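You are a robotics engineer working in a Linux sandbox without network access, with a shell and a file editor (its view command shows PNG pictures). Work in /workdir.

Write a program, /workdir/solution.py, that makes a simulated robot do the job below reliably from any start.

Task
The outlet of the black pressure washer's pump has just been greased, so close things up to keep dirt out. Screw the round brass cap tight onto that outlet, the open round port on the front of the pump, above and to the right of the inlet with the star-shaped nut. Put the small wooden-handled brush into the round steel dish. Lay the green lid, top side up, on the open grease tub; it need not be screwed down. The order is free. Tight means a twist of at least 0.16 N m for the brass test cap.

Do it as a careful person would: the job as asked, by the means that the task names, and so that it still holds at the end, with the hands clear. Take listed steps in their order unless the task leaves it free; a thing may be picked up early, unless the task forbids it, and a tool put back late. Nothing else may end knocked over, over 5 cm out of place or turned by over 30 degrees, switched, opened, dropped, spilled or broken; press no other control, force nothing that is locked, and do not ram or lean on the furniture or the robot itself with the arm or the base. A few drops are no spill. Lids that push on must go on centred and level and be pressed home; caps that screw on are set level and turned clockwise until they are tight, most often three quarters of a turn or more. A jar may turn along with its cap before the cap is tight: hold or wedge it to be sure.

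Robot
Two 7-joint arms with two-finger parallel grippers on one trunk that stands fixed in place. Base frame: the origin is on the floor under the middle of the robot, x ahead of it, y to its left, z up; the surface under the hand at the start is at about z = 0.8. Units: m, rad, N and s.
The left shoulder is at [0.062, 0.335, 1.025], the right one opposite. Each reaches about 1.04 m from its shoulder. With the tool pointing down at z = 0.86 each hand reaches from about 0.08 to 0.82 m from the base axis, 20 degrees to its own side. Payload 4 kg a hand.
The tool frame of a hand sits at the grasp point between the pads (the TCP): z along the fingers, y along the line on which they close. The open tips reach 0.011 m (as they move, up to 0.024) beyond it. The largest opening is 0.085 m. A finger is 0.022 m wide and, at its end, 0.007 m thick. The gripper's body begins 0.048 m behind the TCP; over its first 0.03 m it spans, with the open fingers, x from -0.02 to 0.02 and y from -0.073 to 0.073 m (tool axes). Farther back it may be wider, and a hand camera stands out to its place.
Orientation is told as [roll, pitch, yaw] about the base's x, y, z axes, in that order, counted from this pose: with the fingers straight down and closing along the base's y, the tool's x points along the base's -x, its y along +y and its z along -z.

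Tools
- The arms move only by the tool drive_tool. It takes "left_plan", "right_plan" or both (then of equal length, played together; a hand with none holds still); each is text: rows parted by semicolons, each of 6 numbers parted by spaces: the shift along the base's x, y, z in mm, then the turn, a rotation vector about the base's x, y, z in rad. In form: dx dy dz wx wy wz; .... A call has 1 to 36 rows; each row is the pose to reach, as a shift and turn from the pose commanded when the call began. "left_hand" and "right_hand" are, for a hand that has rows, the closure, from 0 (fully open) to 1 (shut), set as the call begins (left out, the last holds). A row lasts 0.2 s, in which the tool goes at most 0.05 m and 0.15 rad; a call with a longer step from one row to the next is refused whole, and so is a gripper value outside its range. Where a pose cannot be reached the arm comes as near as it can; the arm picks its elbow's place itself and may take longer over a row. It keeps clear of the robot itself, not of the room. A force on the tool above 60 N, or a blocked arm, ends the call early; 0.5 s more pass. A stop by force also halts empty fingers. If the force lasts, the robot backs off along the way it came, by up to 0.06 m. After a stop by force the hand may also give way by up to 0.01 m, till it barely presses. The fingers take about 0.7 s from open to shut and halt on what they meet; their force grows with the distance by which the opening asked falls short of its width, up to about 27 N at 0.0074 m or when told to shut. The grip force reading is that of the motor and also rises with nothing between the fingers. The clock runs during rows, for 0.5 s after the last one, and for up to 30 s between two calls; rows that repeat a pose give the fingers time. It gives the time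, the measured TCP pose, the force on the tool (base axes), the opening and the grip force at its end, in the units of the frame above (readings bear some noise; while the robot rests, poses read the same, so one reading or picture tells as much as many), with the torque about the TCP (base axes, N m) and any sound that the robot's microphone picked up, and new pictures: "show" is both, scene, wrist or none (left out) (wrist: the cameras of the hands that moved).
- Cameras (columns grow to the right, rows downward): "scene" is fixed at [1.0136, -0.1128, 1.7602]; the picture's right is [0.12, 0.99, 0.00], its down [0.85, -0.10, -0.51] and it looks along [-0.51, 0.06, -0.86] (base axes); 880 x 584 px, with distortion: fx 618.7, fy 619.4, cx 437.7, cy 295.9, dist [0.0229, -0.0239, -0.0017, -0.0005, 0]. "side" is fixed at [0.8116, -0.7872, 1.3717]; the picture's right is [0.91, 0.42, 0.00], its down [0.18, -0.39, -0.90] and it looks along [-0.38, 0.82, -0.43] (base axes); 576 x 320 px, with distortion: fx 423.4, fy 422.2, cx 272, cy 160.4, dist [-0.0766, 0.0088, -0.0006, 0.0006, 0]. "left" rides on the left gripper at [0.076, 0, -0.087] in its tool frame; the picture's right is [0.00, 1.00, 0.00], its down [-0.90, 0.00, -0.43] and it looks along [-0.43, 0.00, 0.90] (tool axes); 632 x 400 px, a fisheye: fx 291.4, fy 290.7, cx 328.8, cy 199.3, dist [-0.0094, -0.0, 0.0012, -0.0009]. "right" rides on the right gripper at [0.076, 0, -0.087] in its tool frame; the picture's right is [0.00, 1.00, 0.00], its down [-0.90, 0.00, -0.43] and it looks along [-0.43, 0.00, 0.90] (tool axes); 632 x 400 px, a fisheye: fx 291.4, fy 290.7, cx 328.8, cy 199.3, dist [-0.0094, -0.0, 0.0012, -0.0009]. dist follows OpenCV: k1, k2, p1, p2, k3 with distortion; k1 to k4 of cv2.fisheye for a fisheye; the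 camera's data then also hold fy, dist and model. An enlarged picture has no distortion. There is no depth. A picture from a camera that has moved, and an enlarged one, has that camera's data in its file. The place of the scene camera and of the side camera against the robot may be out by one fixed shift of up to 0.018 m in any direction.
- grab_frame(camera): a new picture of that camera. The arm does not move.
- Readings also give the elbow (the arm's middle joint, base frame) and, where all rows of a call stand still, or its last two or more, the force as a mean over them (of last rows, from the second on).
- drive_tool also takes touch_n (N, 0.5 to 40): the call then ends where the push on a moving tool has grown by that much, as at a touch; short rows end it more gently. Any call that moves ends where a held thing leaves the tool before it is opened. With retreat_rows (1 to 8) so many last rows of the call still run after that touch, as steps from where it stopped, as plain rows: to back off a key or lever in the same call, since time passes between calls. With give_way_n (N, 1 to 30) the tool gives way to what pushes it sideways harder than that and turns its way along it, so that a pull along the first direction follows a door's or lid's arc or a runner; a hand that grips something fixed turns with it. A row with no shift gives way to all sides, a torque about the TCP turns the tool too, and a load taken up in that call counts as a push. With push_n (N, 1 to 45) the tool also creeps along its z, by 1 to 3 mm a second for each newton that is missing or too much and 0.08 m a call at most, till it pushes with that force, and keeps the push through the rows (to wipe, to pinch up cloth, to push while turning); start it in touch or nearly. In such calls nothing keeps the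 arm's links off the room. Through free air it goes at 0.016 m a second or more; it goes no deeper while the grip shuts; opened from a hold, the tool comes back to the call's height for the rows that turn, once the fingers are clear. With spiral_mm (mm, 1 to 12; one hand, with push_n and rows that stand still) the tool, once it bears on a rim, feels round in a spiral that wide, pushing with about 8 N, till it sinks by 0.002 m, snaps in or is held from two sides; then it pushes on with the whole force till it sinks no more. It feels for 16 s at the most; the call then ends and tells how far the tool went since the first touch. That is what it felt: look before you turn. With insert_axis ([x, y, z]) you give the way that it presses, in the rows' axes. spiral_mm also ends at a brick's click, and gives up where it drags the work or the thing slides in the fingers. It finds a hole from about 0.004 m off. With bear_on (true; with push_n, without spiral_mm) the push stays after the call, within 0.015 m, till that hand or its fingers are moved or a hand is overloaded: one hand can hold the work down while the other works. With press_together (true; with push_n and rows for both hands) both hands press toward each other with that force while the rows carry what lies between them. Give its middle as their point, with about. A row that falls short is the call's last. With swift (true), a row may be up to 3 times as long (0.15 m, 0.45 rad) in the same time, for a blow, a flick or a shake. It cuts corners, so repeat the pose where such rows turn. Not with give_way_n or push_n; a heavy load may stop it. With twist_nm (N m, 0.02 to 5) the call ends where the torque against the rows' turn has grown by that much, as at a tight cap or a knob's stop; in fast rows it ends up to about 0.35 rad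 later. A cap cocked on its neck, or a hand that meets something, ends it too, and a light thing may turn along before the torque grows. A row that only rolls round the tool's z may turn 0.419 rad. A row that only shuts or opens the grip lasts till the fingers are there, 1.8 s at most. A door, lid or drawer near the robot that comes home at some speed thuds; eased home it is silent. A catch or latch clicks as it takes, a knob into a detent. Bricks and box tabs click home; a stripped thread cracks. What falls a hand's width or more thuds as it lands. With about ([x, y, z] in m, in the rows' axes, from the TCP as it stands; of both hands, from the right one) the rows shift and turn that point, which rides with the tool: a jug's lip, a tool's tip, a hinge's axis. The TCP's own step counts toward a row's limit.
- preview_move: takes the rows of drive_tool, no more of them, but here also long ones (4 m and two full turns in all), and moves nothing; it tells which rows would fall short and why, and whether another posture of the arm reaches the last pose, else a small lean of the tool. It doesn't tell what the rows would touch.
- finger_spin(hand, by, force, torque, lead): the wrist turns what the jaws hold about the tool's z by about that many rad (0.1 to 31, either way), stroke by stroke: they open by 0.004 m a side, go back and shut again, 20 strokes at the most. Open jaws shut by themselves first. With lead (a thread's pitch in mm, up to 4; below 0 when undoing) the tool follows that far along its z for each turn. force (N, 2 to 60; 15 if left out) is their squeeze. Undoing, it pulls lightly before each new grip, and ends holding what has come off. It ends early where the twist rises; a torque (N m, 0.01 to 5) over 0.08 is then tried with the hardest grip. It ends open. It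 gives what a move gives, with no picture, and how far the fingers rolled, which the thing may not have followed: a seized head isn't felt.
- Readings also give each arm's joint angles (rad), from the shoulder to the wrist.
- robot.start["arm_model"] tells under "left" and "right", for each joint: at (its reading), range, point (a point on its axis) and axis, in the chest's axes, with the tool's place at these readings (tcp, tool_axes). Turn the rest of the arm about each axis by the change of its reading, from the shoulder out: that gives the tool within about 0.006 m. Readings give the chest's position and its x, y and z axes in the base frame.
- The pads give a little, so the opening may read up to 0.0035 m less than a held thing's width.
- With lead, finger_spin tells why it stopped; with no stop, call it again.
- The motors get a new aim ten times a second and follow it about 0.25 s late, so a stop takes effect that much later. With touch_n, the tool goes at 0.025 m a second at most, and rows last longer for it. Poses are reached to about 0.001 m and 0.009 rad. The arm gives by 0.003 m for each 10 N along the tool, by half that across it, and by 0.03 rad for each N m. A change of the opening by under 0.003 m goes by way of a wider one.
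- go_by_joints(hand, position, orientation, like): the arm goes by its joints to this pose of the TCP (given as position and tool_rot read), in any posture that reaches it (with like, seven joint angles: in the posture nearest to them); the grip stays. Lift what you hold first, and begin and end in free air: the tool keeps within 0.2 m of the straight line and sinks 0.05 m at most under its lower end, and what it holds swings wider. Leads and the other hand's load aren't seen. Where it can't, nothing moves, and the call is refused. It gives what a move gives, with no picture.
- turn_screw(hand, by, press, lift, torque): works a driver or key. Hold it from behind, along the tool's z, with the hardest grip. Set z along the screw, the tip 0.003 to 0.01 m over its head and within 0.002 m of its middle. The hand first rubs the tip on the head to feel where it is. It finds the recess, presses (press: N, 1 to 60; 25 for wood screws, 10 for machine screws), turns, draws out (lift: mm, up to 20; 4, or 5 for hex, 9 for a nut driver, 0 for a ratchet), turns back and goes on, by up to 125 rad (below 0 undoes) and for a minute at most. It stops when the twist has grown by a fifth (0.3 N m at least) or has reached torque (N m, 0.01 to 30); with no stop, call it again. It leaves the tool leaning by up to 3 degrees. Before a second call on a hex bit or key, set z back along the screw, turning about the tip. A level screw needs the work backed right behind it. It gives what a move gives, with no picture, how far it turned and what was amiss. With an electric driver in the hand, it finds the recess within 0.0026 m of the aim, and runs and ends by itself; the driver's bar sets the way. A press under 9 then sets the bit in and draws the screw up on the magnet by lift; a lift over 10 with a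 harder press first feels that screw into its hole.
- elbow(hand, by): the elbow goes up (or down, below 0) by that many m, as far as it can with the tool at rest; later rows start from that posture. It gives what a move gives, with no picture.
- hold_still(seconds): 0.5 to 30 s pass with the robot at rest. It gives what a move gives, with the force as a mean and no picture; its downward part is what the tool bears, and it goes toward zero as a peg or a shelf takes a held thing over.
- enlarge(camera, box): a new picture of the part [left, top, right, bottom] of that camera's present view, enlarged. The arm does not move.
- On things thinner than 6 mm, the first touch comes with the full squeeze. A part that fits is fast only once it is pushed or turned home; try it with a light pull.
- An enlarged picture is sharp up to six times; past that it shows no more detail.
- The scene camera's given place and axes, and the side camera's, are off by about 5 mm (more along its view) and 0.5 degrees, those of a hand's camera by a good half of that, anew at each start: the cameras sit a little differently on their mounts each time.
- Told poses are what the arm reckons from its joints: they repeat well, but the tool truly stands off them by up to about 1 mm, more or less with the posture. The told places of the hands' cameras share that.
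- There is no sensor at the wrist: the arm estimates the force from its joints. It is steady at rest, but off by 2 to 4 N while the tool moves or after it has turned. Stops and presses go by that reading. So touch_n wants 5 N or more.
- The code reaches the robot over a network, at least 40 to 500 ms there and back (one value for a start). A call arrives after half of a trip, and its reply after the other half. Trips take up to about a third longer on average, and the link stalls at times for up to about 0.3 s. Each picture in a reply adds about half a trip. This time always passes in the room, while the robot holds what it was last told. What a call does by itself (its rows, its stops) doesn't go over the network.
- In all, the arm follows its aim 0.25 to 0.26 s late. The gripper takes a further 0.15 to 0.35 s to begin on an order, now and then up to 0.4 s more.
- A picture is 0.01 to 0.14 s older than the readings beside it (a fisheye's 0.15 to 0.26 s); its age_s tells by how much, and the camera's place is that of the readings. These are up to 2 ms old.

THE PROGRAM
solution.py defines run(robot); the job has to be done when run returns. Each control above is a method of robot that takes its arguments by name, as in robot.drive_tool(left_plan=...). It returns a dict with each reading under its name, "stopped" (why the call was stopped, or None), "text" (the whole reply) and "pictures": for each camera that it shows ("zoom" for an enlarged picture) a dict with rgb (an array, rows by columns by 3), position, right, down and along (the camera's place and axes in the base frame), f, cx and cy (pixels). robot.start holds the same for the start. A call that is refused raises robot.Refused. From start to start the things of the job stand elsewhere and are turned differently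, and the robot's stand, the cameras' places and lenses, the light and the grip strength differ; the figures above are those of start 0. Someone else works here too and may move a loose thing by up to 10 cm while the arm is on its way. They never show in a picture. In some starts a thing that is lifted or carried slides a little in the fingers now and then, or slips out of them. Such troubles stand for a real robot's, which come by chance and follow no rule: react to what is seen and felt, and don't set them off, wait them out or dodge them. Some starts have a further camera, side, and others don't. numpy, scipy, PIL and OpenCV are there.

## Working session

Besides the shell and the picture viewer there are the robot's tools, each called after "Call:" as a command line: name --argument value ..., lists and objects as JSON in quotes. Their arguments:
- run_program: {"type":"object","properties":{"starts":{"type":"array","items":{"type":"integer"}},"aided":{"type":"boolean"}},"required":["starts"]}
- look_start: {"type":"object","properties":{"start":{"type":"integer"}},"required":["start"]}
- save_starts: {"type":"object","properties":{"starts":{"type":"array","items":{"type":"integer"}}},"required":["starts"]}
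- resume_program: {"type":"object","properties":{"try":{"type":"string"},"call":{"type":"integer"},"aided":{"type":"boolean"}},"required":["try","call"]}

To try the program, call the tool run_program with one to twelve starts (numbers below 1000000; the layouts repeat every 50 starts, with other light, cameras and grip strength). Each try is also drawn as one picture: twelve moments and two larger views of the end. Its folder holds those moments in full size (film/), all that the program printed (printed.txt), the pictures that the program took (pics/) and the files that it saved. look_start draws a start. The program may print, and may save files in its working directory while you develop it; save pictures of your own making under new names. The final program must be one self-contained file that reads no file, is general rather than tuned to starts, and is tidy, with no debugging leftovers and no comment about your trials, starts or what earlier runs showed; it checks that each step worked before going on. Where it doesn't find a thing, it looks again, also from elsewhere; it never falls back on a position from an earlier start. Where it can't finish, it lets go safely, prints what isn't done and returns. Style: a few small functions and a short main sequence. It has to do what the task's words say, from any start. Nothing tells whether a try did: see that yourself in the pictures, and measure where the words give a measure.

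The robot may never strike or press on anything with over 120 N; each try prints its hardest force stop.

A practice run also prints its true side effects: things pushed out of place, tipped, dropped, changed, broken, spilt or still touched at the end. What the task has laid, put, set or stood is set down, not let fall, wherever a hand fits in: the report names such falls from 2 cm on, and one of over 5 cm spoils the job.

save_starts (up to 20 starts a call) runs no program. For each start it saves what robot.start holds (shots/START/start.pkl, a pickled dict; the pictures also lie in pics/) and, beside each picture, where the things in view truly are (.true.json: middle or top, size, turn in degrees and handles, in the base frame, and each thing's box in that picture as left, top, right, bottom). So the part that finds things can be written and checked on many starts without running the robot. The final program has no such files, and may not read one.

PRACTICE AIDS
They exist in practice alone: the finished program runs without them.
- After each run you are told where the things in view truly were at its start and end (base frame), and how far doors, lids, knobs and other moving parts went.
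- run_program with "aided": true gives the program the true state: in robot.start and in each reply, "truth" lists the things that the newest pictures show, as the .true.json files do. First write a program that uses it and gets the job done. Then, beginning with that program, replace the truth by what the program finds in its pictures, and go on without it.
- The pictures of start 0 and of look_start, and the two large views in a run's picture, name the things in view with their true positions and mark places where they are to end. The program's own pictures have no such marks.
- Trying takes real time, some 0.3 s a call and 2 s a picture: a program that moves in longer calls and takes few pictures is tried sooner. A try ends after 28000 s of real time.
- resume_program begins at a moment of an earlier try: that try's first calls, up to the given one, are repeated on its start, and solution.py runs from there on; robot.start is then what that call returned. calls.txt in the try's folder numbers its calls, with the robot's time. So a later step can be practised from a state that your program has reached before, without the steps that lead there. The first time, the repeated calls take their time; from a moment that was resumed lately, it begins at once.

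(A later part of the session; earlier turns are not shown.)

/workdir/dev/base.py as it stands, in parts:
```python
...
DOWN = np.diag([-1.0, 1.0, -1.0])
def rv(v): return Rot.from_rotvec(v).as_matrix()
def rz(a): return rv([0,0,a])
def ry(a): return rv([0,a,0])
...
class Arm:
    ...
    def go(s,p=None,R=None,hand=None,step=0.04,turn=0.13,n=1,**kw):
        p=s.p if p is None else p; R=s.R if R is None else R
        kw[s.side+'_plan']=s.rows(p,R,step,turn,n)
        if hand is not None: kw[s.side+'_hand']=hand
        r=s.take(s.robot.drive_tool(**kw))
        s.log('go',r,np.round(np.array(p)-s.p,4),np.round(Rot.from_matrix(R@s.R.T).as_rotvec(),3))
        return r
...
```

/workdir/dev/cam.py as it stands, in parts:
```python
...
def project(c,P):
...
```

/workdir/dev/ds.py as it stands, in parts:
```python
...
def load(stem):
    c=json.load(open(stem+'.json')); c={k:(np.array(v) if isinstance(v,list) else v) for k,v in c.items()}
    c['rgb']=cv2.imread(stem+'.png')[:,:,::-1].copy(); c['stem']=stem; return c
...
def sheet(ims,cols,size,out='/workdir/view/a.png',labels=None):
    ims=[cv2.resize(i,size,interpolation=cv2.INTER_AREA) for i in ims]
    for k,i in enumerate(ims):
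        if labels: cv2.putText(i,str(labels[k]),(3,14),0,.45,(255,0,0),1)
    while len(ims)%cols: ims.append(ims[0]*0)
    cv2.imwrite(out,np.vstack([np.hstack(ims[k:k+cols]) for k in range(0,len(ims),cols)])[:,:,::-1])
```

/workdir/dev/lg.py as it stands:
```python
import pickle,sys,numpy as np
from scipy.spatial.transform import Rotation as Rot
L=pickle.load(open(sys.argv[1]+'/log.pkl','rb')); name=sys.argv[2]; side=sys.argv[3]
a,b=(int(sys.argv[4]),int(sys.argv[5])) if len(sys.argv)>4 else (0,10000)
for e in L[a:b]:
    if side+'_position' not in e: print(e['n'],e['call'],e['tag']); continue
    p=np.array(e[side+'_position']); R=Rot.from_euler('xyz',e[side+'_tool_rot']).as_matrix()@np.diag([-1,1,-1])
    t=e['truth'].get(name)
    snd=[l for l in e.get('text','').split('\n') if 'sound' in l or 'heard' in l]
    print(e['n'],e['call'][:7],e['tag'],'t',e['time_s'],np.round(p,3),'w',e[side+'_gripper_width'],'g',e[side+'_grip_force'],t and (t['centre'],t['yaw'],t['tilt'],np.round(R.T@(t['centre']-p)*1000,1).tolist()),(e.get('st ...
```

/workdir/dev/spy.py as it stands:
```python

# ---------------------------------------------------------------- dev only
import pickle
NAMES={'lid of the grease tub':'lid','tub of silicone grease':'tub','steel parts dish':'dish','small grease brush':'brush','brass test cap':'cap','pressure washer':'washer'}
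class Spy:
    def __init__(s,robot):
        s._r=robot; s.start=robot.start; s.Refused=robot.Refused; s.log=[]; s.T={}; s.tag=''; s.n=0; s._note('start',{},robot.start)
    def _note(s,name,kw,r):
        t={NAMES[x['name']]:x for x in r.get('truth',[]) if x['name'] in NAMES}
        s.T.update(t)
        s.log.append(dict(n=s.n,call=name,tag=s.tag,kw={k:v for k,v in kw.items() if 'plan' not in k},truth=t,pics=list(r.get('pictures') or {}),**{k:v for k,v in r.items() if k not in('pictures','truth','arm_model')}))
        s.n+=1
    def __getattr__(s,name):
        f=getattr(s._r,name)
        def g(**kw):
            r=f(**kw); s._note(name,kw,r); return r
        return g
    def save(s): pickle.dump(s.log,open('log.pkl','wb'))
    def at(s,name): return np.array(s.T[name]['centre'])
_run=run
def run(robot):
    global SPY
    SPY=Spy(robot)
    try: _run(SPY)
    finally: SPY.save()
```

View /workdir/view/a.png

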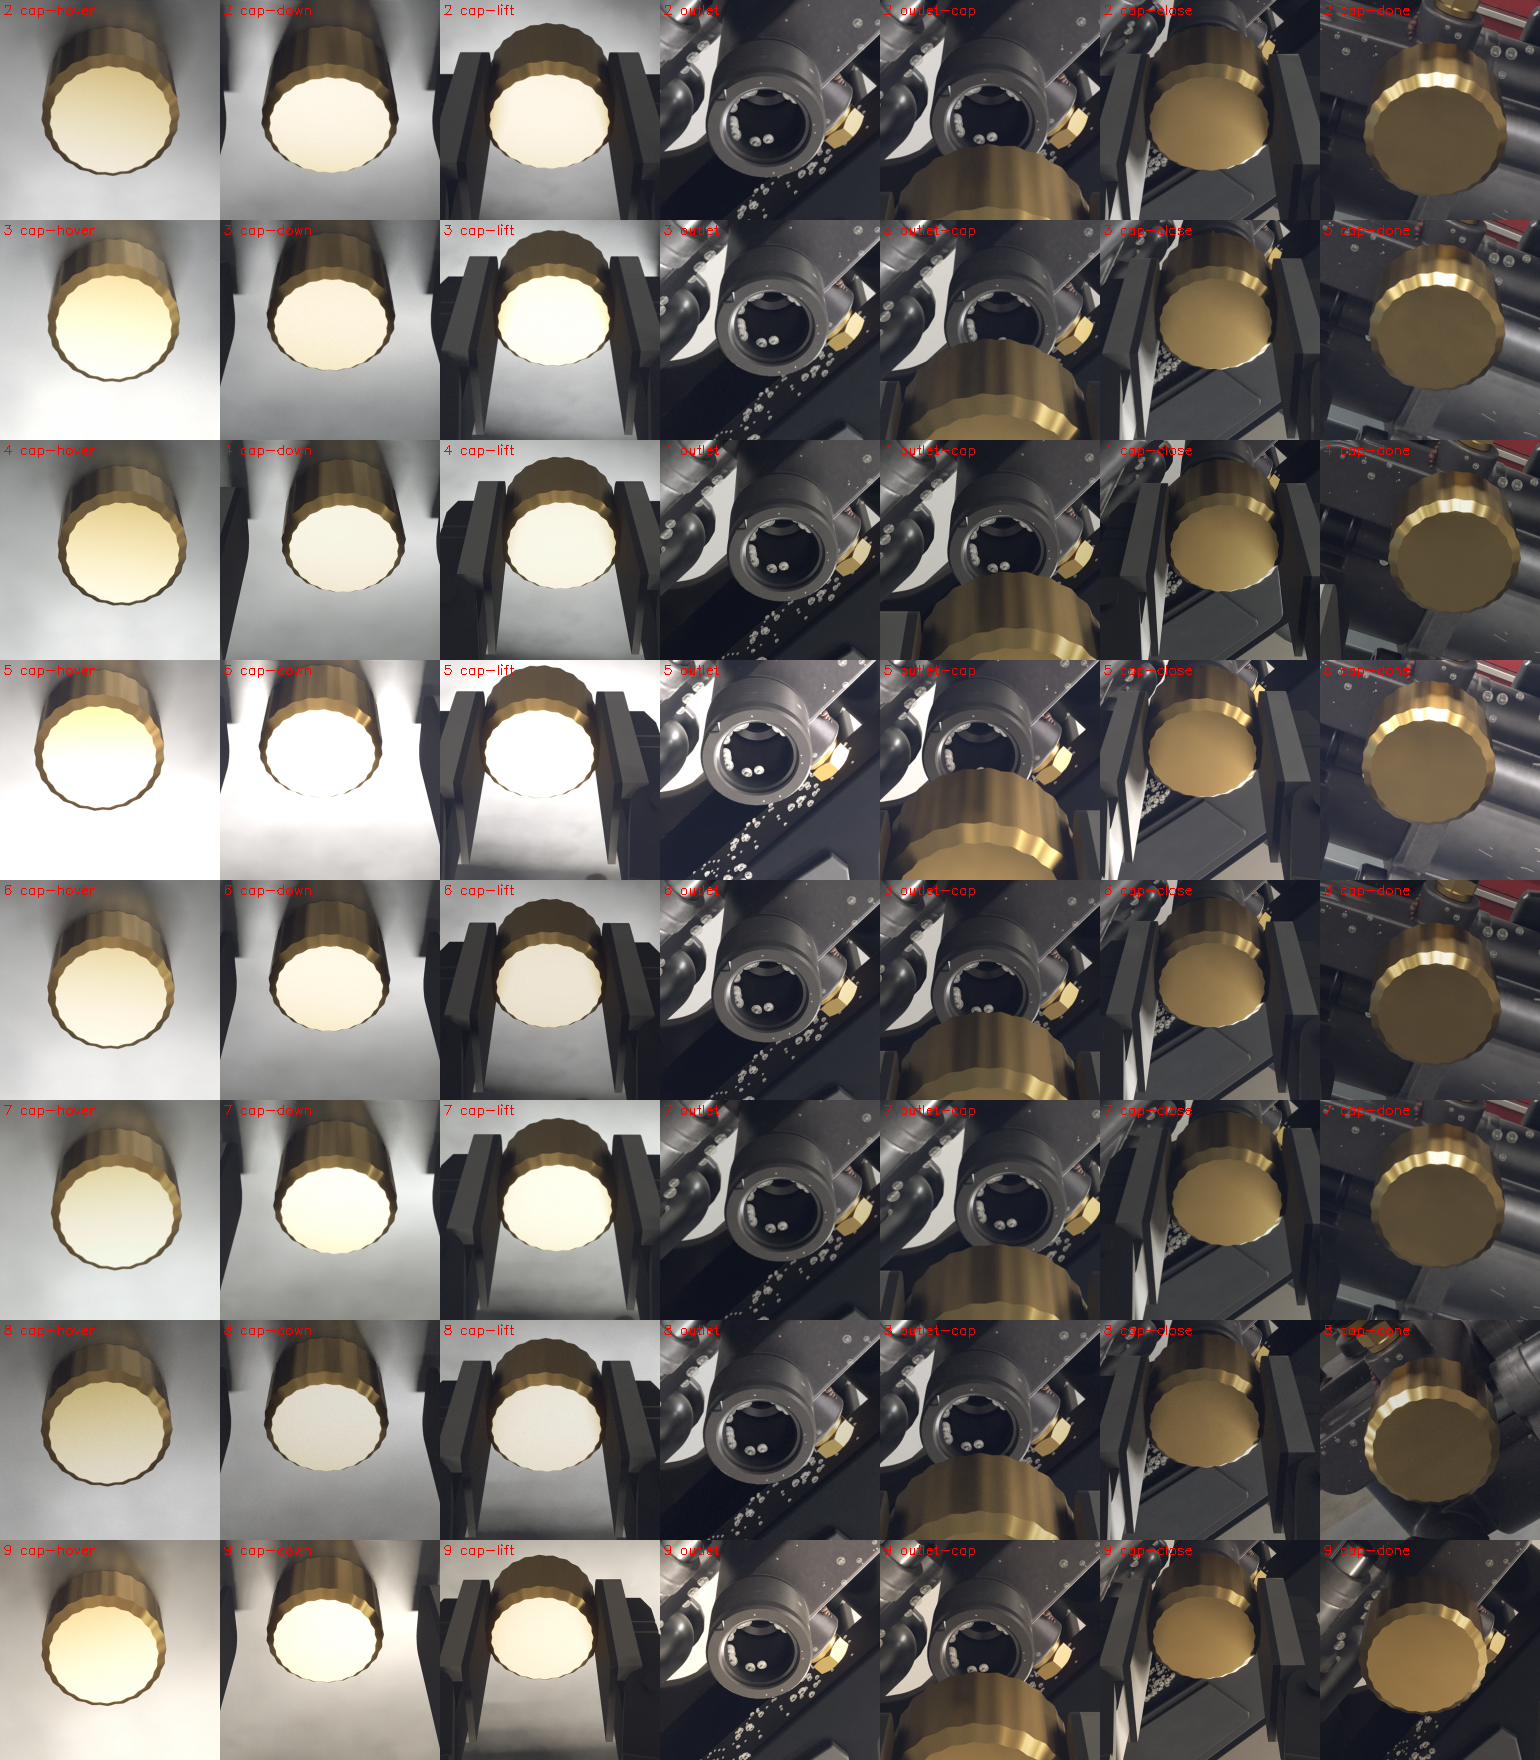

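```bash
cd /workdir; cat > dev/e9.py <<'E'
def run(robot):
    A=Arm(robot,'right'); L=Arm(robot,'left'); A.log=L.log=lambda *a:None
    S=robot; rng=np.random.default_rng(int(abs(S.at('lid')[1])*1e4))
    def yawR(a): return rz(a)@DOWN
    def look(arm,tag,P,half):
        S.tag=tag
        c=robot.grab_frame(camera=arm.side)['pictures'][arm.side]
        if half:
            u,v=project(c,P); h=c['f']*half/np.linalg.norm(P-c['position'])
            robot.enlarge(camera=arm.side,box=[int(max(0,u-h)),int(max(0,v-h)),int(min(632,u+h)),int(min(400,v+h))])
        S.tag=''
    def az(arm,p): return np.arctan2(p[1]-(0.335 if arm is L else -0.335),p[0]-0.062)
    def pick(arm,name,z,yaw,hand):
        for k in range(3):
            p=S.at(name); arm.go([p[0],p[1],0.89],yawR(yaw(p)),hand=hand)
            r=arm.go([p[0],p[1],z],step=0.005,touch_n=8)
            if np.linalg.norm(S.at(name)-p)>0.004 or r['stopped']:
                print('MOVED',name,p,S.at(name),bool(r['stopped'])); arm.go(arm.p+[0,0,0.08]); continue
            arm.go(hand=1,n=4); return arm.R.T@(S.at(name)-arm.p)
    def held(arm,name,rel):
        now=arm.R.T@(S.at(name)-arm.p); w=arm.r[arm.side+'_gripper_width']
        tilt=S.T[name]['tilt']-np.degrees(np.arccos(-arm.R[2,2]))
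        if np.linalg.norm(now-rel)>0.0025 or (name!='brush' and abs(tilt)>2.5): print('SLID',name,np.round(now-rel,4),w,round(tilt),S.n)
        return now if np.linalg.norm(now-rel)<0.02 else None
    def state(name): t=S.T[name]; return t['centre'],t['tilt'],t['foot_top_z']
    W=S.at('washer'); O=W+[-.074,.1235,.036]
    A.go([0.33,-0.38,1.2],yawR(-0.5))
    for k in range(3):
        rel=pick(L,'lid',0.818,lambda p:az(L,p)+0.6,0)
        if rel is None: break
        L.go(L.p+[0,0,0.055]); rel=held(L,'lid',rel)
        if rel is not None:
            t=S.at('tub'); d=(L.p-t)*[1,1,0]; d/=np.linalg.norm(d); off=rng.uniform(0.01,0.065)
            L.go(np.r_[t[:2],0.873]+d*off,yawR(az(L,t)+0.6)); held(L,'lid',rel)
        L.go(hand=0,n=8); print('lid off',round(off,3),state('lid'),np.round(S.at('lid')-S.at('tub'),3))
        if S.T['lid']['tilt']>3 or S.at('lid')[2]>0.81:
            p=S.at('lid'); L.go([p[0],p[1],0.91],yawR(az(L,p)+0.6)); look(L,'lid-fallen',p,0.06); break
    L.go([0.33,0.35,1.2],yawR(0.5),hand=0)
    def by(p):
        a=np.radians(S.T['brush']['yaw']); hi=az(A,p)-0.1
        return hi-(hi-a)%np.pi
    rel=pick(A,'brush',0.8255,by,0.6)
    if rel is not None:
        A.go(A.p+[0,0,0.06]); rel=held(A,'brush',rel)
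        if rel is not None:
            t=S.at('dish'); d=(A.p-t)*[1,1,0]; d/=np.linalg.norm(d); off=rng.uniform(0.03,0.11)
            A.go(np.r_[t[:2],0.885]+d*off); held(A,'brush',rel)
        A.go(hand=0.7,n=8); print('brush',state('brush'),np.round(S.at('brush')-S.at('dish'),3))
        p=S.at('brush'); A.go([p[0],p[1],0.91],hand=0.6); look(A,'brush-fallen',p,0.09)
    for k in range(5):
        rel=pick(A,'cap',0.827,lambda p:az(A,p)-0.8,0.4)
        if rel is None: break
        A.go(A.p+[0,0,0.06]); rel=held(A,'cap',rel); s=None
        if rel is not None:
            s=rng.uniform(0.1,1.5); p0=A.p.copy(); R0=A.R.copy(); p1=O-[0.14,0,0]; R1=ry(-np.pi/2)@yawR(-0.8); f=min(s,1)
            A.go(p0+f*(p1-p0),rv(f*Rot.from_matrix(R1@R0.T).as_rotvec())@R0); rel=held(A,'cap',rel)
            if s>1 and rel is not None: A.go(p1+[(s-1)*0.21,0,0]); held(A,'cap',rel)
        q=S.at('cap'); A.go(hand=0.5,n=12); print('cap',s and round(s,2),q,'->',state('cap'),'rel O',np.round(S.at('cap')-O,3))
        A.go([min(A.p[0],O[0]-0.15),A.p[1],1.0],ry(-0.7)@yawR(-0.8)); A.go(None,yawR(-0.8))
        p=S.at('cap')
        if p[2]<0.7 or p[0]>O[0]-0.07: look(A,'cap-far',p,0); break
        if S.T['cap']['tilt']>3:
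            for y in (0.5,2.0): A.go([p[0],p[1],0.89],yawR(az(A,p)-y),hand=0.4); look(A,'cap-fallen',p,0.028)
            break
    S.tag='park'; A.go([0.33,-0.38,1.2],yawR(-0.5),show='both'); look(L,'park',None,0)
E
cat dev/base.py dev/cam.py dev/e9.py dev/spy.py > solution.py
```

```text
(no output)
```

Call:
run_program --starts '[10,11,12,13,14,15,16,17,18,19]' --aided true

```text
start 10: the program ran to its end; ended at 73 s after 40 calls; force stops 0; side effects: test cap tipped; picture: runs/013_start10/film.png
truly, at the start (base frame, m): small grease brush middle [0.586, -0.185, 0.804], turned 82.0 degrees; parts dish top [0.411, -0.313, 0.814], turned -59.0 degrees; pressure washer middle [0.824, -0.175, 0.929], turned -90.0 degrees; lid of the grease tub middle [0.333, 0.284, 0.805], turned 18.0 degrees; tub of silicone grease middle [0.375, -0.089, 0.82], turned 36.0 degrees; brass test cap middle [0.47, -0.07, 0.809], turned -90.0 degrees; steel parts dish middle [0.411, -0.313, 0.821], turned -59.0 degrees
truly, at the end (base frame, m): small grease brush middle [0.439, -0.285, 0.836], turned 103.0 degrees; parts dish top [0.411, -0.313, 0.814], turned -59.0 degrees; pressure washer middle [0.824, -0.175, 0.929], turned -90.0 degrees; lid of the grease tub middle [0.372, -0.051, 0.83], turned -11.0 degrees; tub of silicone grease middle [0.375, -0.089, 0.82], turned 36.0 degrees; steel parts dish middle [0.411, -0.313, 0.821], turned -59.0 degrees
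truly, parts that move: upper left drawer of the work bench slides from 0 (shut) to 360 (open) mm: 0 at the start, 0 to 0 on the way, 0 at the end; lower left drawer of the work bench slides from 0 (shut) to 360 (open) mm: 0 at the start, 0 to 0 on the way, 0 at the end; upper middle drawer of the work bench slides from 0 (shut) to 360 (open) mm: 0 at the start, 0 to 0 on the way, 0 at the end; lower middle drawer of the work bench slides from 0 (shut) to 360 (open) mm: 0 at the start, 0 to 0 on the way, 0 at the end; inlet swivel nut turns from 0 (shut) to 360 (open) degrees: -0 at the start, -0 to -0 on the way, -0 at the end; washer switch turns from 0 (shut) to 90 (open) degrees: 0 at the start, 0 to 0 on the way, 0 at the end; washer hood turns from 0 (shut) to 100 (open) degrees: -0 at the start, -0 to -0 on the way, -0 at the end; motor fan turns from 0 (shut) to 360 (open) degrees: 0 at the start, 0 to 0 on the way, 0 at the end
SLID lid [-0.0008 -0.0004 -0.0086] 0.0709 1 7
lid off 0.033 ([0.372, -0.051, 0.83], 48, [0.79, 0.869]) [-0.003  0.038  0.01 ]
MOVED brush [ 0.586 -0.185  0.804] [ 0.536 -0.213  0.804] False
brush ([0.439, -0.285, 0.836], 84, [0.813, 0.858]) [0.028 0.028 0.015]
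cap 1.08 [ 0.646 -0.052  0.964] -> ([0.573, 0.006, 0.809], 180, [0.8, 0.819]) rel O [-0.177  0.057 -0.156]

start 11: the program ran to its end; ended at 80 s after 35 calls; force stops 0; side effects: test cap tipped; grease brush was dropped, not set down; small grease brush was let fall 5 cm into its place; picture: runs/013_start11/film.png
truly, at the start (base frame, m): small grease brush middle [0.636, -0.235, 0.804], turned 82.0 degrees; parts dish top [0.474, -0.477, 0.814], turned -39.0 degrees; pressure washer middle [0.874, -0.225, 0.929], turned -90.0 degrees; lid of the grease tub middle [0.601, -0.036, 0.805], turned -55.0 degrees; tub of silicone grease middle [0.525, 0.239, 0.82], turned -65.0 degrees; brass test cap middle [0.52, -0.12, 0.809], turned -90.0 degrees; hose nipple for the inlet middle [0.635, 0.13, 0.821], turned -90.0 degrees
truly, at the end (base frame, m): small grease brush middle [0.566, -0.387, 0.804], turned 96.0 degrees; parts dish top [0.474, -0.477, 0.814], turned -39.0 degrees; pressure washer middle [0.874, -0.225, 0.929], turned -90.0 degrees; lid of the grease tub middle [0.536, 0.199, 0.828], turned -28.0 degrees; tub of silicone grease middle [0.525, 0.239, 0.82], turned -65.0 degrees; steel parts dish middle [0.474, -0.477, 0.821], turned -39.0 degrees
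truly, parts that move: inlet swivel nut turns from 0 (shut) to 360 (open) degrees: -0 at the start, -0 to -0 on the way, -0 at the end; upper middle drawer of the work bench slides from 0 (shut) to 360 (open) mm: 0 at the start, 0 to 0 on the way, 0 at the end; release sleeve of the hose coupler slides from 0 (shut) to 5 (open) mm: -0 at the start, -0 to -0 on the way, -0 at the end; pressure knob turns from 0 (shut) to 270 (open) degrees: 0 at the start, 0 to 0 on the way, 0 at the end; washer switch turns from 0 (shut) to 90 (open) degrees: 0 at the start, 0 to 0 on the way, 0 at the end; lower middle drawer of the work bench slides from 0 (shut) to 360 (open) mm: 0 at the start, 0 to 0 on the way, 0 at the end; upper left drawer of the work bench slides from 0 (shut) to 360 (open) mm: 0 at the start, 0 to 0 on the way, 0 at the end; lower left drawer of the work bench slides from 0 (shut) to 360 (open) mm: 0 at the start, 0 to 0 on the way, 0 at the end
lid off 0.061 ([0.536, 0.199, 0.828], 44, [0.79, 0.867]) [ 0.011 -0.04   0.008]
MOVED brush [ 0.636 -0.235  0.804] [ 0.665 -0.183  0.804] False
brush ([0.566, -0.387, 0.804], 113, [0.798, 0.811]) [ 0.092  0.09  -0.017]
cap 1.35 [ 0.754 -0.102  0.966] -> ([0.749, 0.137, 0.815], 90, [0.795, 0.836]) rel O [-0.051  0.239 -0.15 ]

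start 12: the program ran to its end; ended at 78 s after 37 calls; force stops 0; side effects: test cap tipped; test cap on the floor; jetter was pushed out of place; grease brush was dropped, not set down; small grease brush was let fall 5 cm into its place; picture: runs/013_start12/film.png
truly, at the start (base frame, m): small grease brush middle [0.586, -0.185, 0.804], turned 82.0 degrees; parts dish top [0.475, -0.308, 0.814], turned 92.0 degrees; pressure washer middle [0.824, -0.175, 0.929], turned -90.0 degrees; lid of the grease tub middle [0.495, 0.119, 0.805], turned -43.0 degrees; tub of silicone grease middle [0.394, -0.037, 0.82], turned -143.0 degrees; steel parts dish middle [0.475, -0.308, 0.821], turned 92.0 degrees; brass test cap middle [0.47, -0.07, 0.809], turned -90.0 degrees
truly, at the end (base frame, m): small grease brush middle [0.568, -0.246, 0.804], turned 97.0 degrees; parts dish top [0.475, -0.308, 0.814], turned 92.0 degrees; pressure washer middle [0.824, -0.175, 0.929], turned -90.0 degrees; lid of the grease tub middle [0.413, -0.002, 0.829], turned -58.0 degrees; tub of silicone grease middle [0.394, -0.037, 0.82], turned -143.0 degrees; steel parts dish middle [0.475, -0.308, 0.821], turned 92.0 degrees
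truly, parts that move: upper middle drawer of the work bench slides from 0 (shut) to 360 (open) mm: 0 at the start, 0 to 0 on the way, 0 at the end; inlet swivel nut turns from 0 (shut) to 360 (open) degrees: -0 at the start, -0 to -0 on the way, -0 at the end; release sleeve of the hose coupler slides from 0 (shut) to 5 (open) mm: -0 at the start, -0 to -0 on the way, -0 at the end; upper left drawer of the work bench slides from 0 (shut) to 360 (open) mm: 0 at the start, 0 to 0 on the way, 0 at the end; pressure knob turns from 0 (shut) to 270 (open) degrees: 0 at the start, 0 to 0 on the way, 0 at the end; lower middle drawer of the work bench slides from 0 (shut) to 360 (open) mm: 0 at the start, 0 to 0 on the way, 0 at the end; washer switch turns from 0 (shut) to 90 (open) degrees: 0 at the start, 0 to 0 on the way, 0 at the end; washer hood turns from 0 (shut) to 100 (open) degrees: -0 at the start, -0 to -0 on the way, -0 at the end
lid off 0.037 ([0.413, -0.002, 0.829], 46, [0.79, 0.869]) [0.019 0.035 0.009]
brush ([0.568, -0.246, 0.804], 113, [0.798, 0.811]) [ 0.093  0.062 -0.017]
cap 1.09 [ 0.646 -0.05   0.965] -> ([0.646, -0.05, 0.965], 90, [0.944, 0.986]) rel O [-0.104  0.001 -0.   ]

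start 13: the program ran to its end; ended at 65 s after 34 calls; force stops 0; side effects: none; picture: runs/013_start13/film.png
truly, at the start (base frame, m): small grease brush middle [0.586, -0.135, 0.804], turned 82.0 degrees; parts dish top [0.5, -0.293, 0.814], turned 1.0 degrees; pressure washer middle [0.824, -0.125, 0.929], turned -90.0 degrees; lid of the grease tub middle [0.343, 0.436, 0.805], turned 138.0 degrees; tub of silicone grease middle [0.503, -0.09, 0.82], turned 92.0 degrees; brass test cap middle [0.47, -0.02, 0.809], turned -90.0 degrees; steel parts dish middle [0.5, -0.293, 0.821], turned 1.0 degrees
truly, at the end (base frame, m): small grease brush middle [0.516, -0.257, 0.837], turned 85.0 degrees; parts dish top [0.5, -0.293, 0.814], turned 1.0 degrees; pressure washer middle [0.824, -0.125, 0.929], turned -90.0 degrees; lid of the grease tub middle [0.487, -0.063, 0.832], turned 77.0 degrees; tub of silicone grease middle [0.506, -0.093, 0.82], turned 94.0 degrees; steel parts dish middle [0.5, -0.293, 0.821], turned 1.0 degrees
truly, parts that move: upper left drawer of the work bench slides from 0 (shut) to 360 (open) mm: 0 at the start, 0 to 0 on the way, 0 at the end; lower left drawer of the work bench slides from 0 (shut) to 360 (open) mm: 0 at the start, 0 to 0 on the way, 0 at the end; upper middle drawer of the work bench slides from 0 (shut) to 360 (open) mm: 0 at the start, 0 to 0 on the way, 0 at the end; inlet swivel nut turns from 0 (shut) to 360 (open) degrees: -0 at the start, -0 to -0 on the way, -0 at the end; washer switch turns from 0 (shut) to 90 (open) degrees: 0 at the start, 0 to 0 on the way, 0 at the end; lower middle drawer of the work bench slides from 0 (shut) to 360 (open) mm: 0 at the start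, 0 to 0 on the way, 0 at the end; washer hood turns from 0 (shut) to 100 (open) degrees: -0 at the start, -0 to -0 on the way, -0 at the end; pressure knob turns from 0 (shut) to 270 (open) degrees: 0 at the start, 0 to 0 on the way, 0 at the end
MOVED lid [0.343 0.436 0.805] [0.377 0.358 0.805] False
lid off 0.034 ([0.497, -0.057, 0.836], 35, [0.807, 0.865]) [-0.006  0.033  0.016]
brush ([0.516, -0.257, 0.837], 16, [0.814, 0.86]) [0.016 0.036 0.016]
MOVED cap [ 0.47  -0.02   0.809] [ 0.47  -0.02   0.809] True
MOVED cap [ 0.47  -0.02   0.809] [ 0.47  -0.02   0.809] True
MOVED cap [ 0.47  -0.02   0.809] [ 0.47  -0.02   0.809] True

start 14: the program ran to its end; ended at 108 s after 52 calls; force stops 0; side effects: test cap tipped; small grease brush was let fall 3 cm into its place; picture: runs/013_start14/film.png
truly, at the start (base frame, m): small grease brush middle [0.586, -0.135, 0.804], turned 82.0 degrees; parts dish top [0.445, -0.351, 0.814], turned -75.0 degrees; pressure washer middle [0.824, -0.125, 0.929], turned -90.0 degrees; lid of the grease tub middle [0.435, 0.344, 0.805], turned -145.0 degrees; tub of silicone grease middle [0.482, 0.188, 0.82], turned 49.0 degrees; brass test cap middle [0.47, -0.02, 0.809], turned -90.0 degrees; steel parts dish middle [0.445, -0.351, 0.821], turned -75.0 degrees
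truly, at the end (base frame, m): small grease brush middle [0.458, -0.328, 0.835], turned 83.0 degrees; parts dish top [0.445, -0.351, 0.814], turned -75.0 degrees; pressure washer middle [0.824, -0.125, 0.929], turned -90.0 degrees; lid of the grease tub middle [0.469, 0.229, 0.829], turned -166.0 degrees; tub of silicone grease middle [0.481, 0.19, 0.82], turned 50.0 degrees; steel parts dish middle [0.445, -0.351, 0.821], turned -75.0 degrees
truly, parts that move: upper left drawer of the work bench slides from 0 (shut) to 360 (open) mm: 0 at the start, 0 to 0 on the way, 0 at the end; lower left drawer of the work bench slides from 0 (shut) to 360 (open) mm: 0 at the start, 0 to 0 on the way, 0 at the end; release sleeve of the hose coupler slides from 0 (shut) to 5 (open) mm: -0 at the start, -0 to -0 on the way, -0 at the end; upper middle drawer of the work bench slides from 0 (shut) to 360 (open) mm: 0 at the start, 0 to 0 on the way, 0 at the end; inlet swivel nut turns from 0 (shut) to 360 (open) degrees: -0 at the start, -0 to -0 on the way, -0 at the end; washer switch turns from 0 (shut) to 90 (open) degrees: 0 at the start, 0 to 0 on the way, 0 at the end; washer hood turns from 0 (shut) to 100 (open) degrees: -0 at the start, -0 to -0 on the way, -0 at the end; motor fan turns from 0 (shut) to 360 (open) degrees: 0 at the start, 0 to 0 on the way, 0 at the end
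lid off 0.015 ([0.47, 0.228, 0.828], 43, [0.797, 0.859]) [-0.012  0.04   0.008]
brush ([0.458, -0.328, 0.835], 16, [0.813, 0.856]) [0.013 0.023 0.014]
cap 0.13 [ 0.492 -0.017  0.88 ] -> ([0.504, -0.018, 0.809], 0, [0.8, 0.819]) rel O [-0.246 -0.016 -0.156]
SLID cap [-0.0002 -0.0003  0.0199] 0.03 11 33
SLID cap [0.0048 0.0065 0.0453] 0.0 -5 34
cap 0.13 [ 0.513 -0.007  0.809] -> ([0.513, -0.007, 0.809], 0, [0.8, 0.819]) rel O [-0.237 -0.005 -0.156]
cap 0.55 [ 0.579 -0.002  0.918] -> ([0.505, 0.145, 0.817], 111, [0.796, 0.839]) rel O [-0.245  0.146 -0.148]

start 15: the program ran to its end; ended at 62 s after 36 calls; force stops 0; side effects: test cap tipped; picture: runs/013_start15/film.png
truly, at the start (base frame, m): small grease brush middle [0.586, -0.135, 0.804], turned 82.0 degrees; parts dish top [0.42, -0.173, 0.814], turned 105.0 degrees; pressure washer middle [0.824, -0.125, 0.929], turned -90.0 degrees; lid of the grease tub middle [0.432, 0.445, 0.805], turned -136.0 degrees; tub of silicone grease middle [0.335, 0.175, 0.82], turned -4.0 degrees; steel parts dish middle [0.42, -0.173, 0.821], turned 105.0 degrees; brass test cap middle [0.47, -0.02, 0.809], turned -90.0 degrees
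truly, at the end (base frame, m): small grease brush middle [0.442, -0.158, 0.834], turned 74.0 degrees; parts dish top [0.42, -0.173, 0.814], turned 105.0 degrees; pressure washer middle [0.824, -0.125, 0.929], turned -90.0 degrees; lid of the grease tub middle [0.349, 0.213, 0.829], turned 172.0 degrees; tub of silicone grease middle [0.335, 0.175, 0.82], turned -4.0 degrees; steel parts dish middle [0.42, -0.173, 0.821], turned 105.0 degrees
truly, parts that move: upper left drawer of the work bench slides from 0 (shut) to 360 (open) mm: 0 at the start, 0 to 0 on the way, 0 at the end; lower left drawer of the work bench slides from 0 (shut) to 360 (open) mm: 0 at the start, 0 to 0 on the way, 0 at the end; upper middle drawer of the work bench slides from 0 (shut) to 360 (open) mm: 0 at the start, 0 to 0 on the way, 0 at the end; lower middle drawer of the work bench slides from 0 (shut) to 360 (open) mm: 0 at the start, 0 to 0 on the way, 0 at the end; washer switch turns from 0 (shut) to 90 (open) degrees: 0 at the start, 0 to 0 on the way, 0 at the end; inlet swivel nut turns from 0 (shut) to 360 (open) degrees: -0 at the start, -0 to -0 on the way, -0 at the end; washer hood turns from 0 (shut) to 100 (open) degrees: -0 at the start, -0 to -0 on the way, -0 at the end; motor fan turns from 0 (shut) to 360 (open) degrees: 0 at the start, 0 to 0 on the way, 0 at the end
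lid off 0.021 ([0.349, 0.213, 0.829], 45, [0.793, 0.865]) [0.014 0.038 0.009]
brush ([0.442, -0.158, 0.834], 116, [0.812, 0.857]) [0.022 0.015 0.013]
cap 0.45 [ 0.543 -0.01   0.908] -> ([0.504, 0.049, 0.809], 180, [0.8, 0.819]) rel O [-0.246  0.05  -0.156]

start 16: the program ran to its end; ended at 118 s after 57 calls; force stops 0; side effects: none; picture: runs/013_start16/film.png
truly, at the start (base frame, m): small grease brush middle [0.586, -0.135, 0.804], turned 82.0 degrees; parts dish top [0.389, -0.382, 0.814], turned -14.0 degrees; pressure washer middle [0.824, -0.125, 0.929], turned -90.0 degrees; lid of the grease tub middle [0.338, 0.231, 0.805], turned -114.0 degrees; tub of silicone grease middle [0.355, -0.086, 0.82], turned -23.0 degrees; brass test cap middle [0.47, -0.02, 0.809], turned -90.0 degrees
truly, at the end (base frame, m): small grease brush middle [0.408, -0.362, 0.835], turned 82.0 degrees; parts dish top [0.389, -0.382, 0.814], turned -14.0 degrees; pressure washer middle [0.824, -0.125, 0.929], turned -90.0 degrees; lid of the grease tub middle [0.352, -0.05, 0.831], turned -160.0 degrees; tub of silicone grease middle [0.355, -0.086, 0.82], turned -23.0 degrees; steel parts dish middle [0.389, -0.382, 0.821], turned -14.0 degrees
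truly, parts that move: upper left drawer of the work bench slides from 0 (shut) to 360 (open) mm: 0 at the start, 0 to 0 on the way, 0 at the end; upper middle drawer of the work bench slides from 0 (shut) to 360 (open) mm: 0 at the start, 0 to 0 on the way, 0 at the end; lower left drawer of the work bench slides from 0 (shut) to 360 (open) mm: 0 at the start, 0 to 0 on the way, 0 at the end; lower middle drawer of the work bench slides from 0 (shut) to 360 (open) mm: 0 at the start, 0 to 0 on the way, 0 at the end; inlet swivel nut turns from 0 (shut) to 360 (open) degrees: -0 at the start, -0 to -0 on the way, -0 at the end; washer switch turns from 0 (shut) to 90 (open) degrees: 0 at the start, 0 to 0 on the way, 0 at the end; washer hood turns from 0 (shut) to 100 (open) degrees: -0 at the start, -0 to -0 on the way, -0 at the end; motor fan turns from 0 (shut) to 360 (open) degrees: 0 at the start, 0 to 0 on the way, 0 at the end
lid off 0.054 ([0.352, -0.05, 0.831], 51, [0.79, 0.871]) [-0.003  0.036  0.011]
brush ([0.408, -0.362, 0.835], 26, [0.812, 0.857]) [0.019 0.02  0.014]
SLID cap [0.0004 0.0004 0.0606] 0.0 0 25
cap None [ 0.47  -0.02   0.809] -> ([0.47, -0.02, 0.809], 0, [0.8, 0.819]) rel O [-0.28  -0.018 -0.156]
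SLID cap [ 0.002  -0.0019  0.061 ] 0.0 -3 32
cap None [ 0.47  -0.02   0.809] -> ([0.47, -0.02, 0.809], 0, [0.8, 0.819]) rel O [-0.28  -0.018 -0.156]
SLID cap [ 0.0045 -0.0049  0.0591] 0.0 -6 39
cap None [ 0.47  -0.02   0.809] -> ([0.47, -0.02, 0.809], 0, [0.8, 0.819]) rel O [-0.28  -0.018 -0.156]
SLID cap [ 0.0053 -0.0055  0.0591] 0.0 -7 46
cap None [ 0.47  -0.02   0.809] -> ([0.47, -0.02, 0.809], 0, [0.8, 0.819]) rel O [-0.28  -0.018 -0.156]
SLID cap [ 0.0053 -0.0059  0.0599] 0.0 -7 53
cap None [ 0.47  -0.02   0.809] -> ([0.47, -0.02, 0.809], 0, [0.8, 0.819]) rel O [-0.28  -0.018 -0.156]

start 17: the program ran to its end; ended at 73 s after 36 calls; force stops 0; side effects: test cap tipped; small grease brush was let fall 5 cm into its place; picture: runs/013_start17/film.png
truly, at the start (base frame, m): small grease brush middle [0.536, -0.235, 0.804], turned 82.0 degrees; parts dish top [0.384, -0.365, 0.814], turned -120.0 degrees; pressure washer middle [0.774, -0.224, 0.929], turned -90.0 degrees; lid of the grease tub middle [0.395, 0.19, 0.805], turned 130.0 degrees; tub of silicone grease middle [0.444, 0.042, 0.82], turned -180.0 degrees; pressure knob middle [0.766, -0.087, 1.031], turned to 0.0 degrees (shut 0.0, open 270.0); steel parts dish middle [0.384, -0.365, 0.821], turned -120.0 degrees; hose nipple for the inlet middle [0.535, 0.13, 0.821], turned -90.0 degrees; inlet swivel nut middle [0.714, -0.069, 0.911], turned to -0.0 degrees (shut 0.0, open 360.0); brass test cap middle [0.42, -0.12, 0.809], turned -90.0 degrees; washer switch middle [0.684, -0.322, 0.929], turned to 0.0 degrees (shut 0.0, open 90.0); brass jetter middle [0.607, -0.069, 0.806], turned 28.0 degrees
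truly, at the end (base frame, m): small grease brush middle [0.483, -0.306, 0.804], turned 99.0 degrees; parts dish top [0.384, -0.365, 0.814], turned -120.0 degrees; pressure washer middle [0.774, -0.224, 0.929], turned -90.0 degrees; lid of the grease tub middle [0.43, 0.079, 0.829], turned 115.0 degrees; tub of silicone grease middle [0.444, 0.042, 0.82], turned -180.0 degrees; steel parts dish middle [0.384, -0.365, 0.821], turned -120.0 degrees
truly, parts that move: pressure knob turns from 0 (shut) to 270 (open) degrees: 0 at the start, 0 to 0 on the way, 0 at the end; inlet swivel nut turns from 0 (shut) to 360 (open) degrees: -0 at the start, -0 to -0 on the way, -0 at the end; washer switch turns from 0 (shut) to 90 (open) degrees: 0 at the start, 0 to 0 on the way, 0 at the end; upper left drawer of the work bench slides from 0 (shut) to 360 (open) mm: 0 at the start, 0 to 0 on the way, 0 at the end; lower left drawer of the work bench slides from 0 (shut) to 360 (open) mm: 0 at the start, 0 to 0 on the way, 0 at the end; release sleeve of the hose coupler slides from 0 (shut) to 5 (open) mm: -0 at the start, -0 to -0 on the way, -0 at the end; upper middle drawer of the work bench slides from 0 (shut) to 360 (open) mm: 0 at the start, 0 to 0 on the way, 0 at the end; lower middle drawer of the work bench slides from 0 (shut) to 360 (open) mm: 0 at the start, 0 to 0 on the way, 0 at the end
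lid off 0.022 ([0.43, 0.079, 0.829], 45, [0.799, 0.859]) [-0.014  0.037  0.009]
brush ([0.483, -0.306, 0.804], 157, [0.798, 0.811]) [ 0.099  0.059 -0.017]
cap 0.98 [ 0.577 -0.101  0.963] -> ([0.548, 0.109, 0.814], 90, [0.793, 0.836]) rel O [-0.152  0.21  -0.151]

start 18: the program ran to its end; ended at 72 s after 36 calls; force stops 0; side effects: test cap tipped; picture: runs/013_start18/film.png
truly, at the start (base frame, m): small grease brush middle [0.636, -0.185, 0.804], turned 82.0 degrees; parts dish top [0.457, -0.386, 0.814], turned 76.0 degrees; pressure washer middle [0.874, -0.174, 0.929], turned -90.0 degrees; lid of the grease tub middle [0.495, 0.344, 0.805], turned -17.0 degrees; tub of silicone grease middle [0.501, 0.035, 0.82], turned -36.0 degrees; steel parts dish middle [0.457, -0.386, 0.821], turned 76.0 degrees
truly, at the end (base frame, m): small grease brush middle [0.475, -0.368, 0.834], turned 82.0 degrees; parts dish top [0.457, -0.386, 0.814], turned 76.0 degrees; pressure washer middle [0.874, -0.174, 0.929], turned -90.0 degrees; lid of the grease tub middle [0.485, 0.072, 0.829], turned -33.0 degrees; tub of silicone grease middle [0.501, 0.035, 0.82], turned -36.0 degrees; steel parts dish middle [0.457, -0.386, 0.821], turned 76.0 degrees
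truly, parts that move: upper left drawer of the work bench slides from 0 (shut) to 360 (open) mm: 0 at the start, 0 to 0 on the way, 0 at the end; lower left drawer of the work bench slides from 0 (shut) to 360 (open) mm: 0 at the start, 0 to 0 on the way, 0 at the end; release sleeve of the hose coupler slides from 0 (shut) to 5 (open) mm: -0 at the start, -0 to -0 on the way, -0 at the end; upper middle drawer of the work bench slides from 0 (shut) to 360 (open) mm: 0 at the start, 0 to 0 on the way, 0 at the end; inlet swivel nut turns from 0 (shut) to 360 (open) degrees: -0 at the start, -0 to -0 on the way, -0 at the end; lower middle drawer of the work bench slides from 0 (shut) to 360 (open) mm: 0 at the start, 0 to 0 on the way, 0 at the end; washer switch turns from 0 (shut) to 90 (open) degrees: 0 at the start, 0 to 0 on the way, 0 at the end; washer hood turns from 0 (shut) to 100 (open) degrees: -0 at the start, -0 to -0 on the way, -0 at the end
lid off 0.015 ([0.485, 0.072, 0.829], 44, [0.791, 0.866]) [-0.016  0.037  0.009]
brush ([0.475, -0.368, 0.834], 26, [0.812, 0.856]) [0.018 0.018 0.013]
cap 0.13 [ 0.542 -0.068  0.879] -> ([0.539, -0.068, 0.815], 90, [0.796, 0.835]) rel O [-0.261 -0.018 -0.15 ]

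start 19: the program ran to its end; ended at 66 s after 36 calls; force stops 0; side effects: test cap tipped; test cap on the floor; grease brush was dropped, not set down; small grease brush was let fall 5 cm into its place; picture: runs/013_start19/film.png
truly, at the start (base frame, m): small grease brush middle [0.586, -0.185, 0.804], turned 82.0 degrees; parts dish top [0.403, -0.296, 0.814], turned 154.0 degrees; pressure washer middle [0.824, -0.175, 0.929], turned -90.0 degrees; lid of the grease tub middle [0.465, 0.37, 0.805], turned 129.0 degrees; tub of silicone grease middle [0.487, 0.058, 0.82], turned -8.0 degrees; brass test cap middle [0.47, -0.07, 0.809], turned -90.0 degrees; steel parts dish middle [0.403, -0.296, 0.821], turned 154.0 degrees
truly, at the end (base frame, m): small grease brush middle [0.493, -0.241, 0.804], turned 82.0 degrees; parts dish top [0.403, -0.296, 0.814], turned 154.0 degrees; pressure washer middle [0.824, -0.175, 0.929], turned -90.0 degrees; lid of the grease tub middle [0.484, 0.101, 0.828], turned 90.0 degrees; tub of silicone grease middle [0.487, 0.058, 0.82], turned -8.0 degrees; steel parts dish middle [0.403, -0.296, 0.821], turned 154.0 degrees
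truly, parts that move: upper left drawer of the work bench slides from 0 (shut) to 360 (open) mm: 0 at the start, 0 to 0 on the way, 0 at the end; lower left drawer of the work bench slides from 0 (shut) to 360 (open) mm: 0 at the start, 0 to 0 on the way, 0 at the end; release sleeve of the hose coupler slides from 0 (shut) to 5 (open) mm: -0 at the start, -0 to -0 on the way, -0 at the end; upper middle drawer of the work bench slides from 0 (shut) to 360 (open) mm: 0 at the start, 0 to 0 on the way, 0 at the end; inlet swivel nut turns from 0 (shut) to 360 (open) degrees: -0 at the start, -0 to -0 on the way, -0 at the end; lower middle drawer of the work bench slides from 0 (shut) to 360 (open) mm: 0 at the start, 0 to 0 on the way, 0 at the end; pressure knob turns from 0 (shut) to 270 (open) degrees: 0 at the start, 0 to 0 on the way, 0 at the end; washer switch turns from 0 (shut) to 90 (open) degrees: 0 at the start, 0 to 0 on the way, 0 at the end
lid off 0.049 ([0.484, 0.101, 0.828], 43, [0.799, 0.858]) [-0.003  0.043  0.008]
brush ([0.493, -0.241, 0.804], 23, [0.798, 0.811]) [ 0.09   0.055 -0.017]
cap 0.75 [ 0.581 -0.057  0.931] -> ([0.581, -0.057, 0.931], 62, [0.909, 0.953]) rel O [-0.169 -0.006 -0.034]
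```

```bash
cd /workdir; f() { python3 dev/lg.py runs/013_start$1 $2 $3 $4 $5 | grep -v '^[0-9]* \(enlarge\|grab\)' | cut -c1-210; echo; }; f 10 lid left 2 10; f 14 cap right 28 37; f 16 cap right 20 33; f 13 cap right 22 27
```

```text
2 drive_t  t 4.2 [0.333 0.284 0.89 ] w 0.0851 g 0.1 ([0.333, 0.284, 0.805], 18.0, 0, [-0.2, -0.3, 84.8]) 
3 drive_t  t 7.8 [0.332 0.284 0.818] w 0.0851 g 0.0 ([0.333, 0.284, 0.805], 18.0, 0, [-0.7, -0.3, 13.0]) 
4 drive_t  t 9.9 [0.333 0.284 0.818] w 0.0709 g 34.8 ([0.333, 0.284, 0.806], 18.0, 0, [-0.2, -0.1, 12.3]) 
5 drive_t  t 10.9 [0.333 0.284 0.874] w 0.0709 g 34.6 ([0.333, 0.284, 0.861], 18.0, 0, [-0.5, 0.0, 13.0]) 
6 drive_t  t 13.3 [ 0.372 -0.056  0.871] w 0.0709 g 32.8 ([0.373, -0.057, 0.867], -20.0, 1, [-1.3, -0.4, 4.4]) 
7 drive_t  t 15.9 [ 0.371 -0.057  0.872] w 0.0851 g 0.1 ([0.372, -0.051, 0.83], -11.0, 48, [1.5, 5.7, 42.2]) 
8 drive_t  t 16.7 [ 0.372 -0.05   0.911] w 0.0851 g 0.0 ([0.372, -0.051, 0.83], -11.0, 48, [-0.2, -0.5, 80.9]) 

28 drive_t  t 58.8 [ 0.488 -0.018  1.   ] w 0.0425 g 0.0 ([0.504, -0.018, 0.809], -94.0, 0, [-11.2, 11.5, 190.9]) 
29 drive_t  t 60.5 [ 0.504 -0.018  0.89 ] w 0.0516 g 0.0 ([0.504, -0.018, 0.809], -94.0, 0, [-0.4, -0.2, 80.7]) 
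30 drive_t  t 63.9 [ 0.505 -0.018  0.827] w 0.0516 g 0.1 ([0.504, -0.018, 0.809], -94.0, 0, [0.7, -0.3, 17.7]) 
31 drive_t  t 66.2 [ 0.505 -0.018  0.827] w 0.0295 g 41.8 ([0.504, -0.017, 0.81], -94.0, 0, [0.8, 0.7, 17.1]) 
32 drive_t  t 67.4 [ 0.505 -0.018  0.887] w 0.03 g 0.1 ([0.504, -0.018, 0.85], -88.0, 11, [0.7, 0.4, 37.0]) 
33 drive_t  t 68.6 [ 0.511 -0.017  0.891] w 0.0 g 33.2 ([0.513, -0.007, 0.809], -48.0, 0, [5.4, 6.9, 82.3]) stopped in row 2 (right hand): the held thing left the tool;
34 drive_t  t 72.5 [ 0.511 -0.018  0.891] w 0.0427 g 0.1 ([0.513, -0.007, 0.809], -48.0, 0, [5.7, 7.5, 82.0]) 
35 drive_t  t 74.8 [ 0.511 -0.018  1.001] w 0.0427 g 0.1 ([0.513, -0.007, 0.809], -48.0, 0, [91.9, -80.5, 148.1]) 
36 drive_t  t 76.9 [ 0.511 -0.018  1.   ] w 0.0427 g 0.1 ([0.513, -0.007, 0.809], -48.0, 0, [6.8, 9.3, 191.3]) 

21 drive_t  t 43.2 [ 0.468 -0.036  0.891] w 0.0512 g 0.0 ([0.47, -0.02, 0.809], -90.0, 0, [1.3, 16.4, 82.4]) 
22 drive_t  t 44.4 [ 0.47  -0.035  0.883] w 0.0512 g 0.1 ([0.47, -0.02, 0.809], -90.0, 0, [3.3, 13.9, 74.4]) 
23 drive_t  t 46.7 [ 0.47  -0.035  0.883] w 0.0 g 25.1 ([0.47, -0.02, 0.809], -90.0, 0, [3.4, 13.9, 74.5]) 
24 drive_t  t 47.8 [ 0.47  -0.036  0.944] w 0.0 g 24.8 ([0.47, -0.02, 0.809], -90.0, 0, [3.9, 14.3, 135.1]) 
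25 drive_t  t 51.6 [ 0.47  -0.035  0.944] w 0.0424 g 0.1 ([0.47, -0.02, 0.809], -90.0, 0, [4.4, 13.7, 135.0]) 
26 drive_t  t 53.7 [ 0.47  -0.035  0.992] w 0.0424 g 0.1 ([0.47, -0.02, 0.809], -90.0, 0, [85.4, -59.7, 150.8]) 
27 drive_t  t 55.5 [ 0.471 -0.036  0.992] w 0.0424 g 0.0 ([0.47, -0.02, 0.809], -90.0, 0, [19.3, 1.9, 182.6]) 
28 drive_t  t 57.1 [ 0.471 -0.031  0.95 ] w 0.0512 g 0.0 ([0.47, -0.02, 0.809], -90.0, 0, [10.2, 4.7, 140.8]) 
29 drive_t  t 59.4 [ 0.471 -0.029  0.914] w 0.0512 g 0.0 ([0.47, -0.02, 0.809], -90.0, 0, [8.5, 3.5, 104.6]) 
30 drive_t  t 61.6 [ 0.471 -0.029  0.914] w 0.0 g 24.8 ([0.47, -0.02, 0.809], -90.0, 0, [8.6, 3.6, 104.6]) 
31 drive_t  t 62.8 [ 0.472 -0.031  0.975] w 0.0 g 25.1 ([0.47, -0.02, 0.809], -90.0, 0, [10.5, 1.7, 165.6]) 
32 drive_t  t 66.3 [ 0.472 -0.031  0.974] w 0.0424 g 0.1 ([0.47, -0.02, 0.809], -90.0, 0, [10.5, 1.9, 165.3]) 

24 drive_t  t 47.8 [ 0.469 -0.02   0.89 ] w 0.0511 g 0.0 ([0.47, -0.02, 0.809], -90.0, 0, [-0.5, 0.4, 80.7]) 
25 drive_t  t 50.3 [ 0.47  -0.018  0.855] w 0.0511 g 0.1 ([0.47, -0.02, 0.809], -90.0, 0, [-0.3, -1.5, 45.7]) stopped in row 10 (right hand): the force on the tool change
26 drive_t  t 51.2 [ 0.47  -0.02   0.935] w 0.0511 g 0.0 ([0.47, -0.02, 0.809], -90.0, 0, [0.7, 0.1, 125.7]) 
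```

```bash
cd /workdir; python3 - <<'E'
import sys; sys.path.insert(0,'/workdir/dev')
from ds import *
S=pick('runs/013*',['cap-fallen'],['zoom'])+pick('runs/013*',['lid-fallen'],['zoom'])[:8]+pick('runs/013*',['brush-fallen'],['zoom'])[:8]
sheet([load(s[2])['rgb'] for s in S],7,(220,220),labels=[s[2].split('/')[1][9:] for s in S])
E
```

```text
(no output)
```

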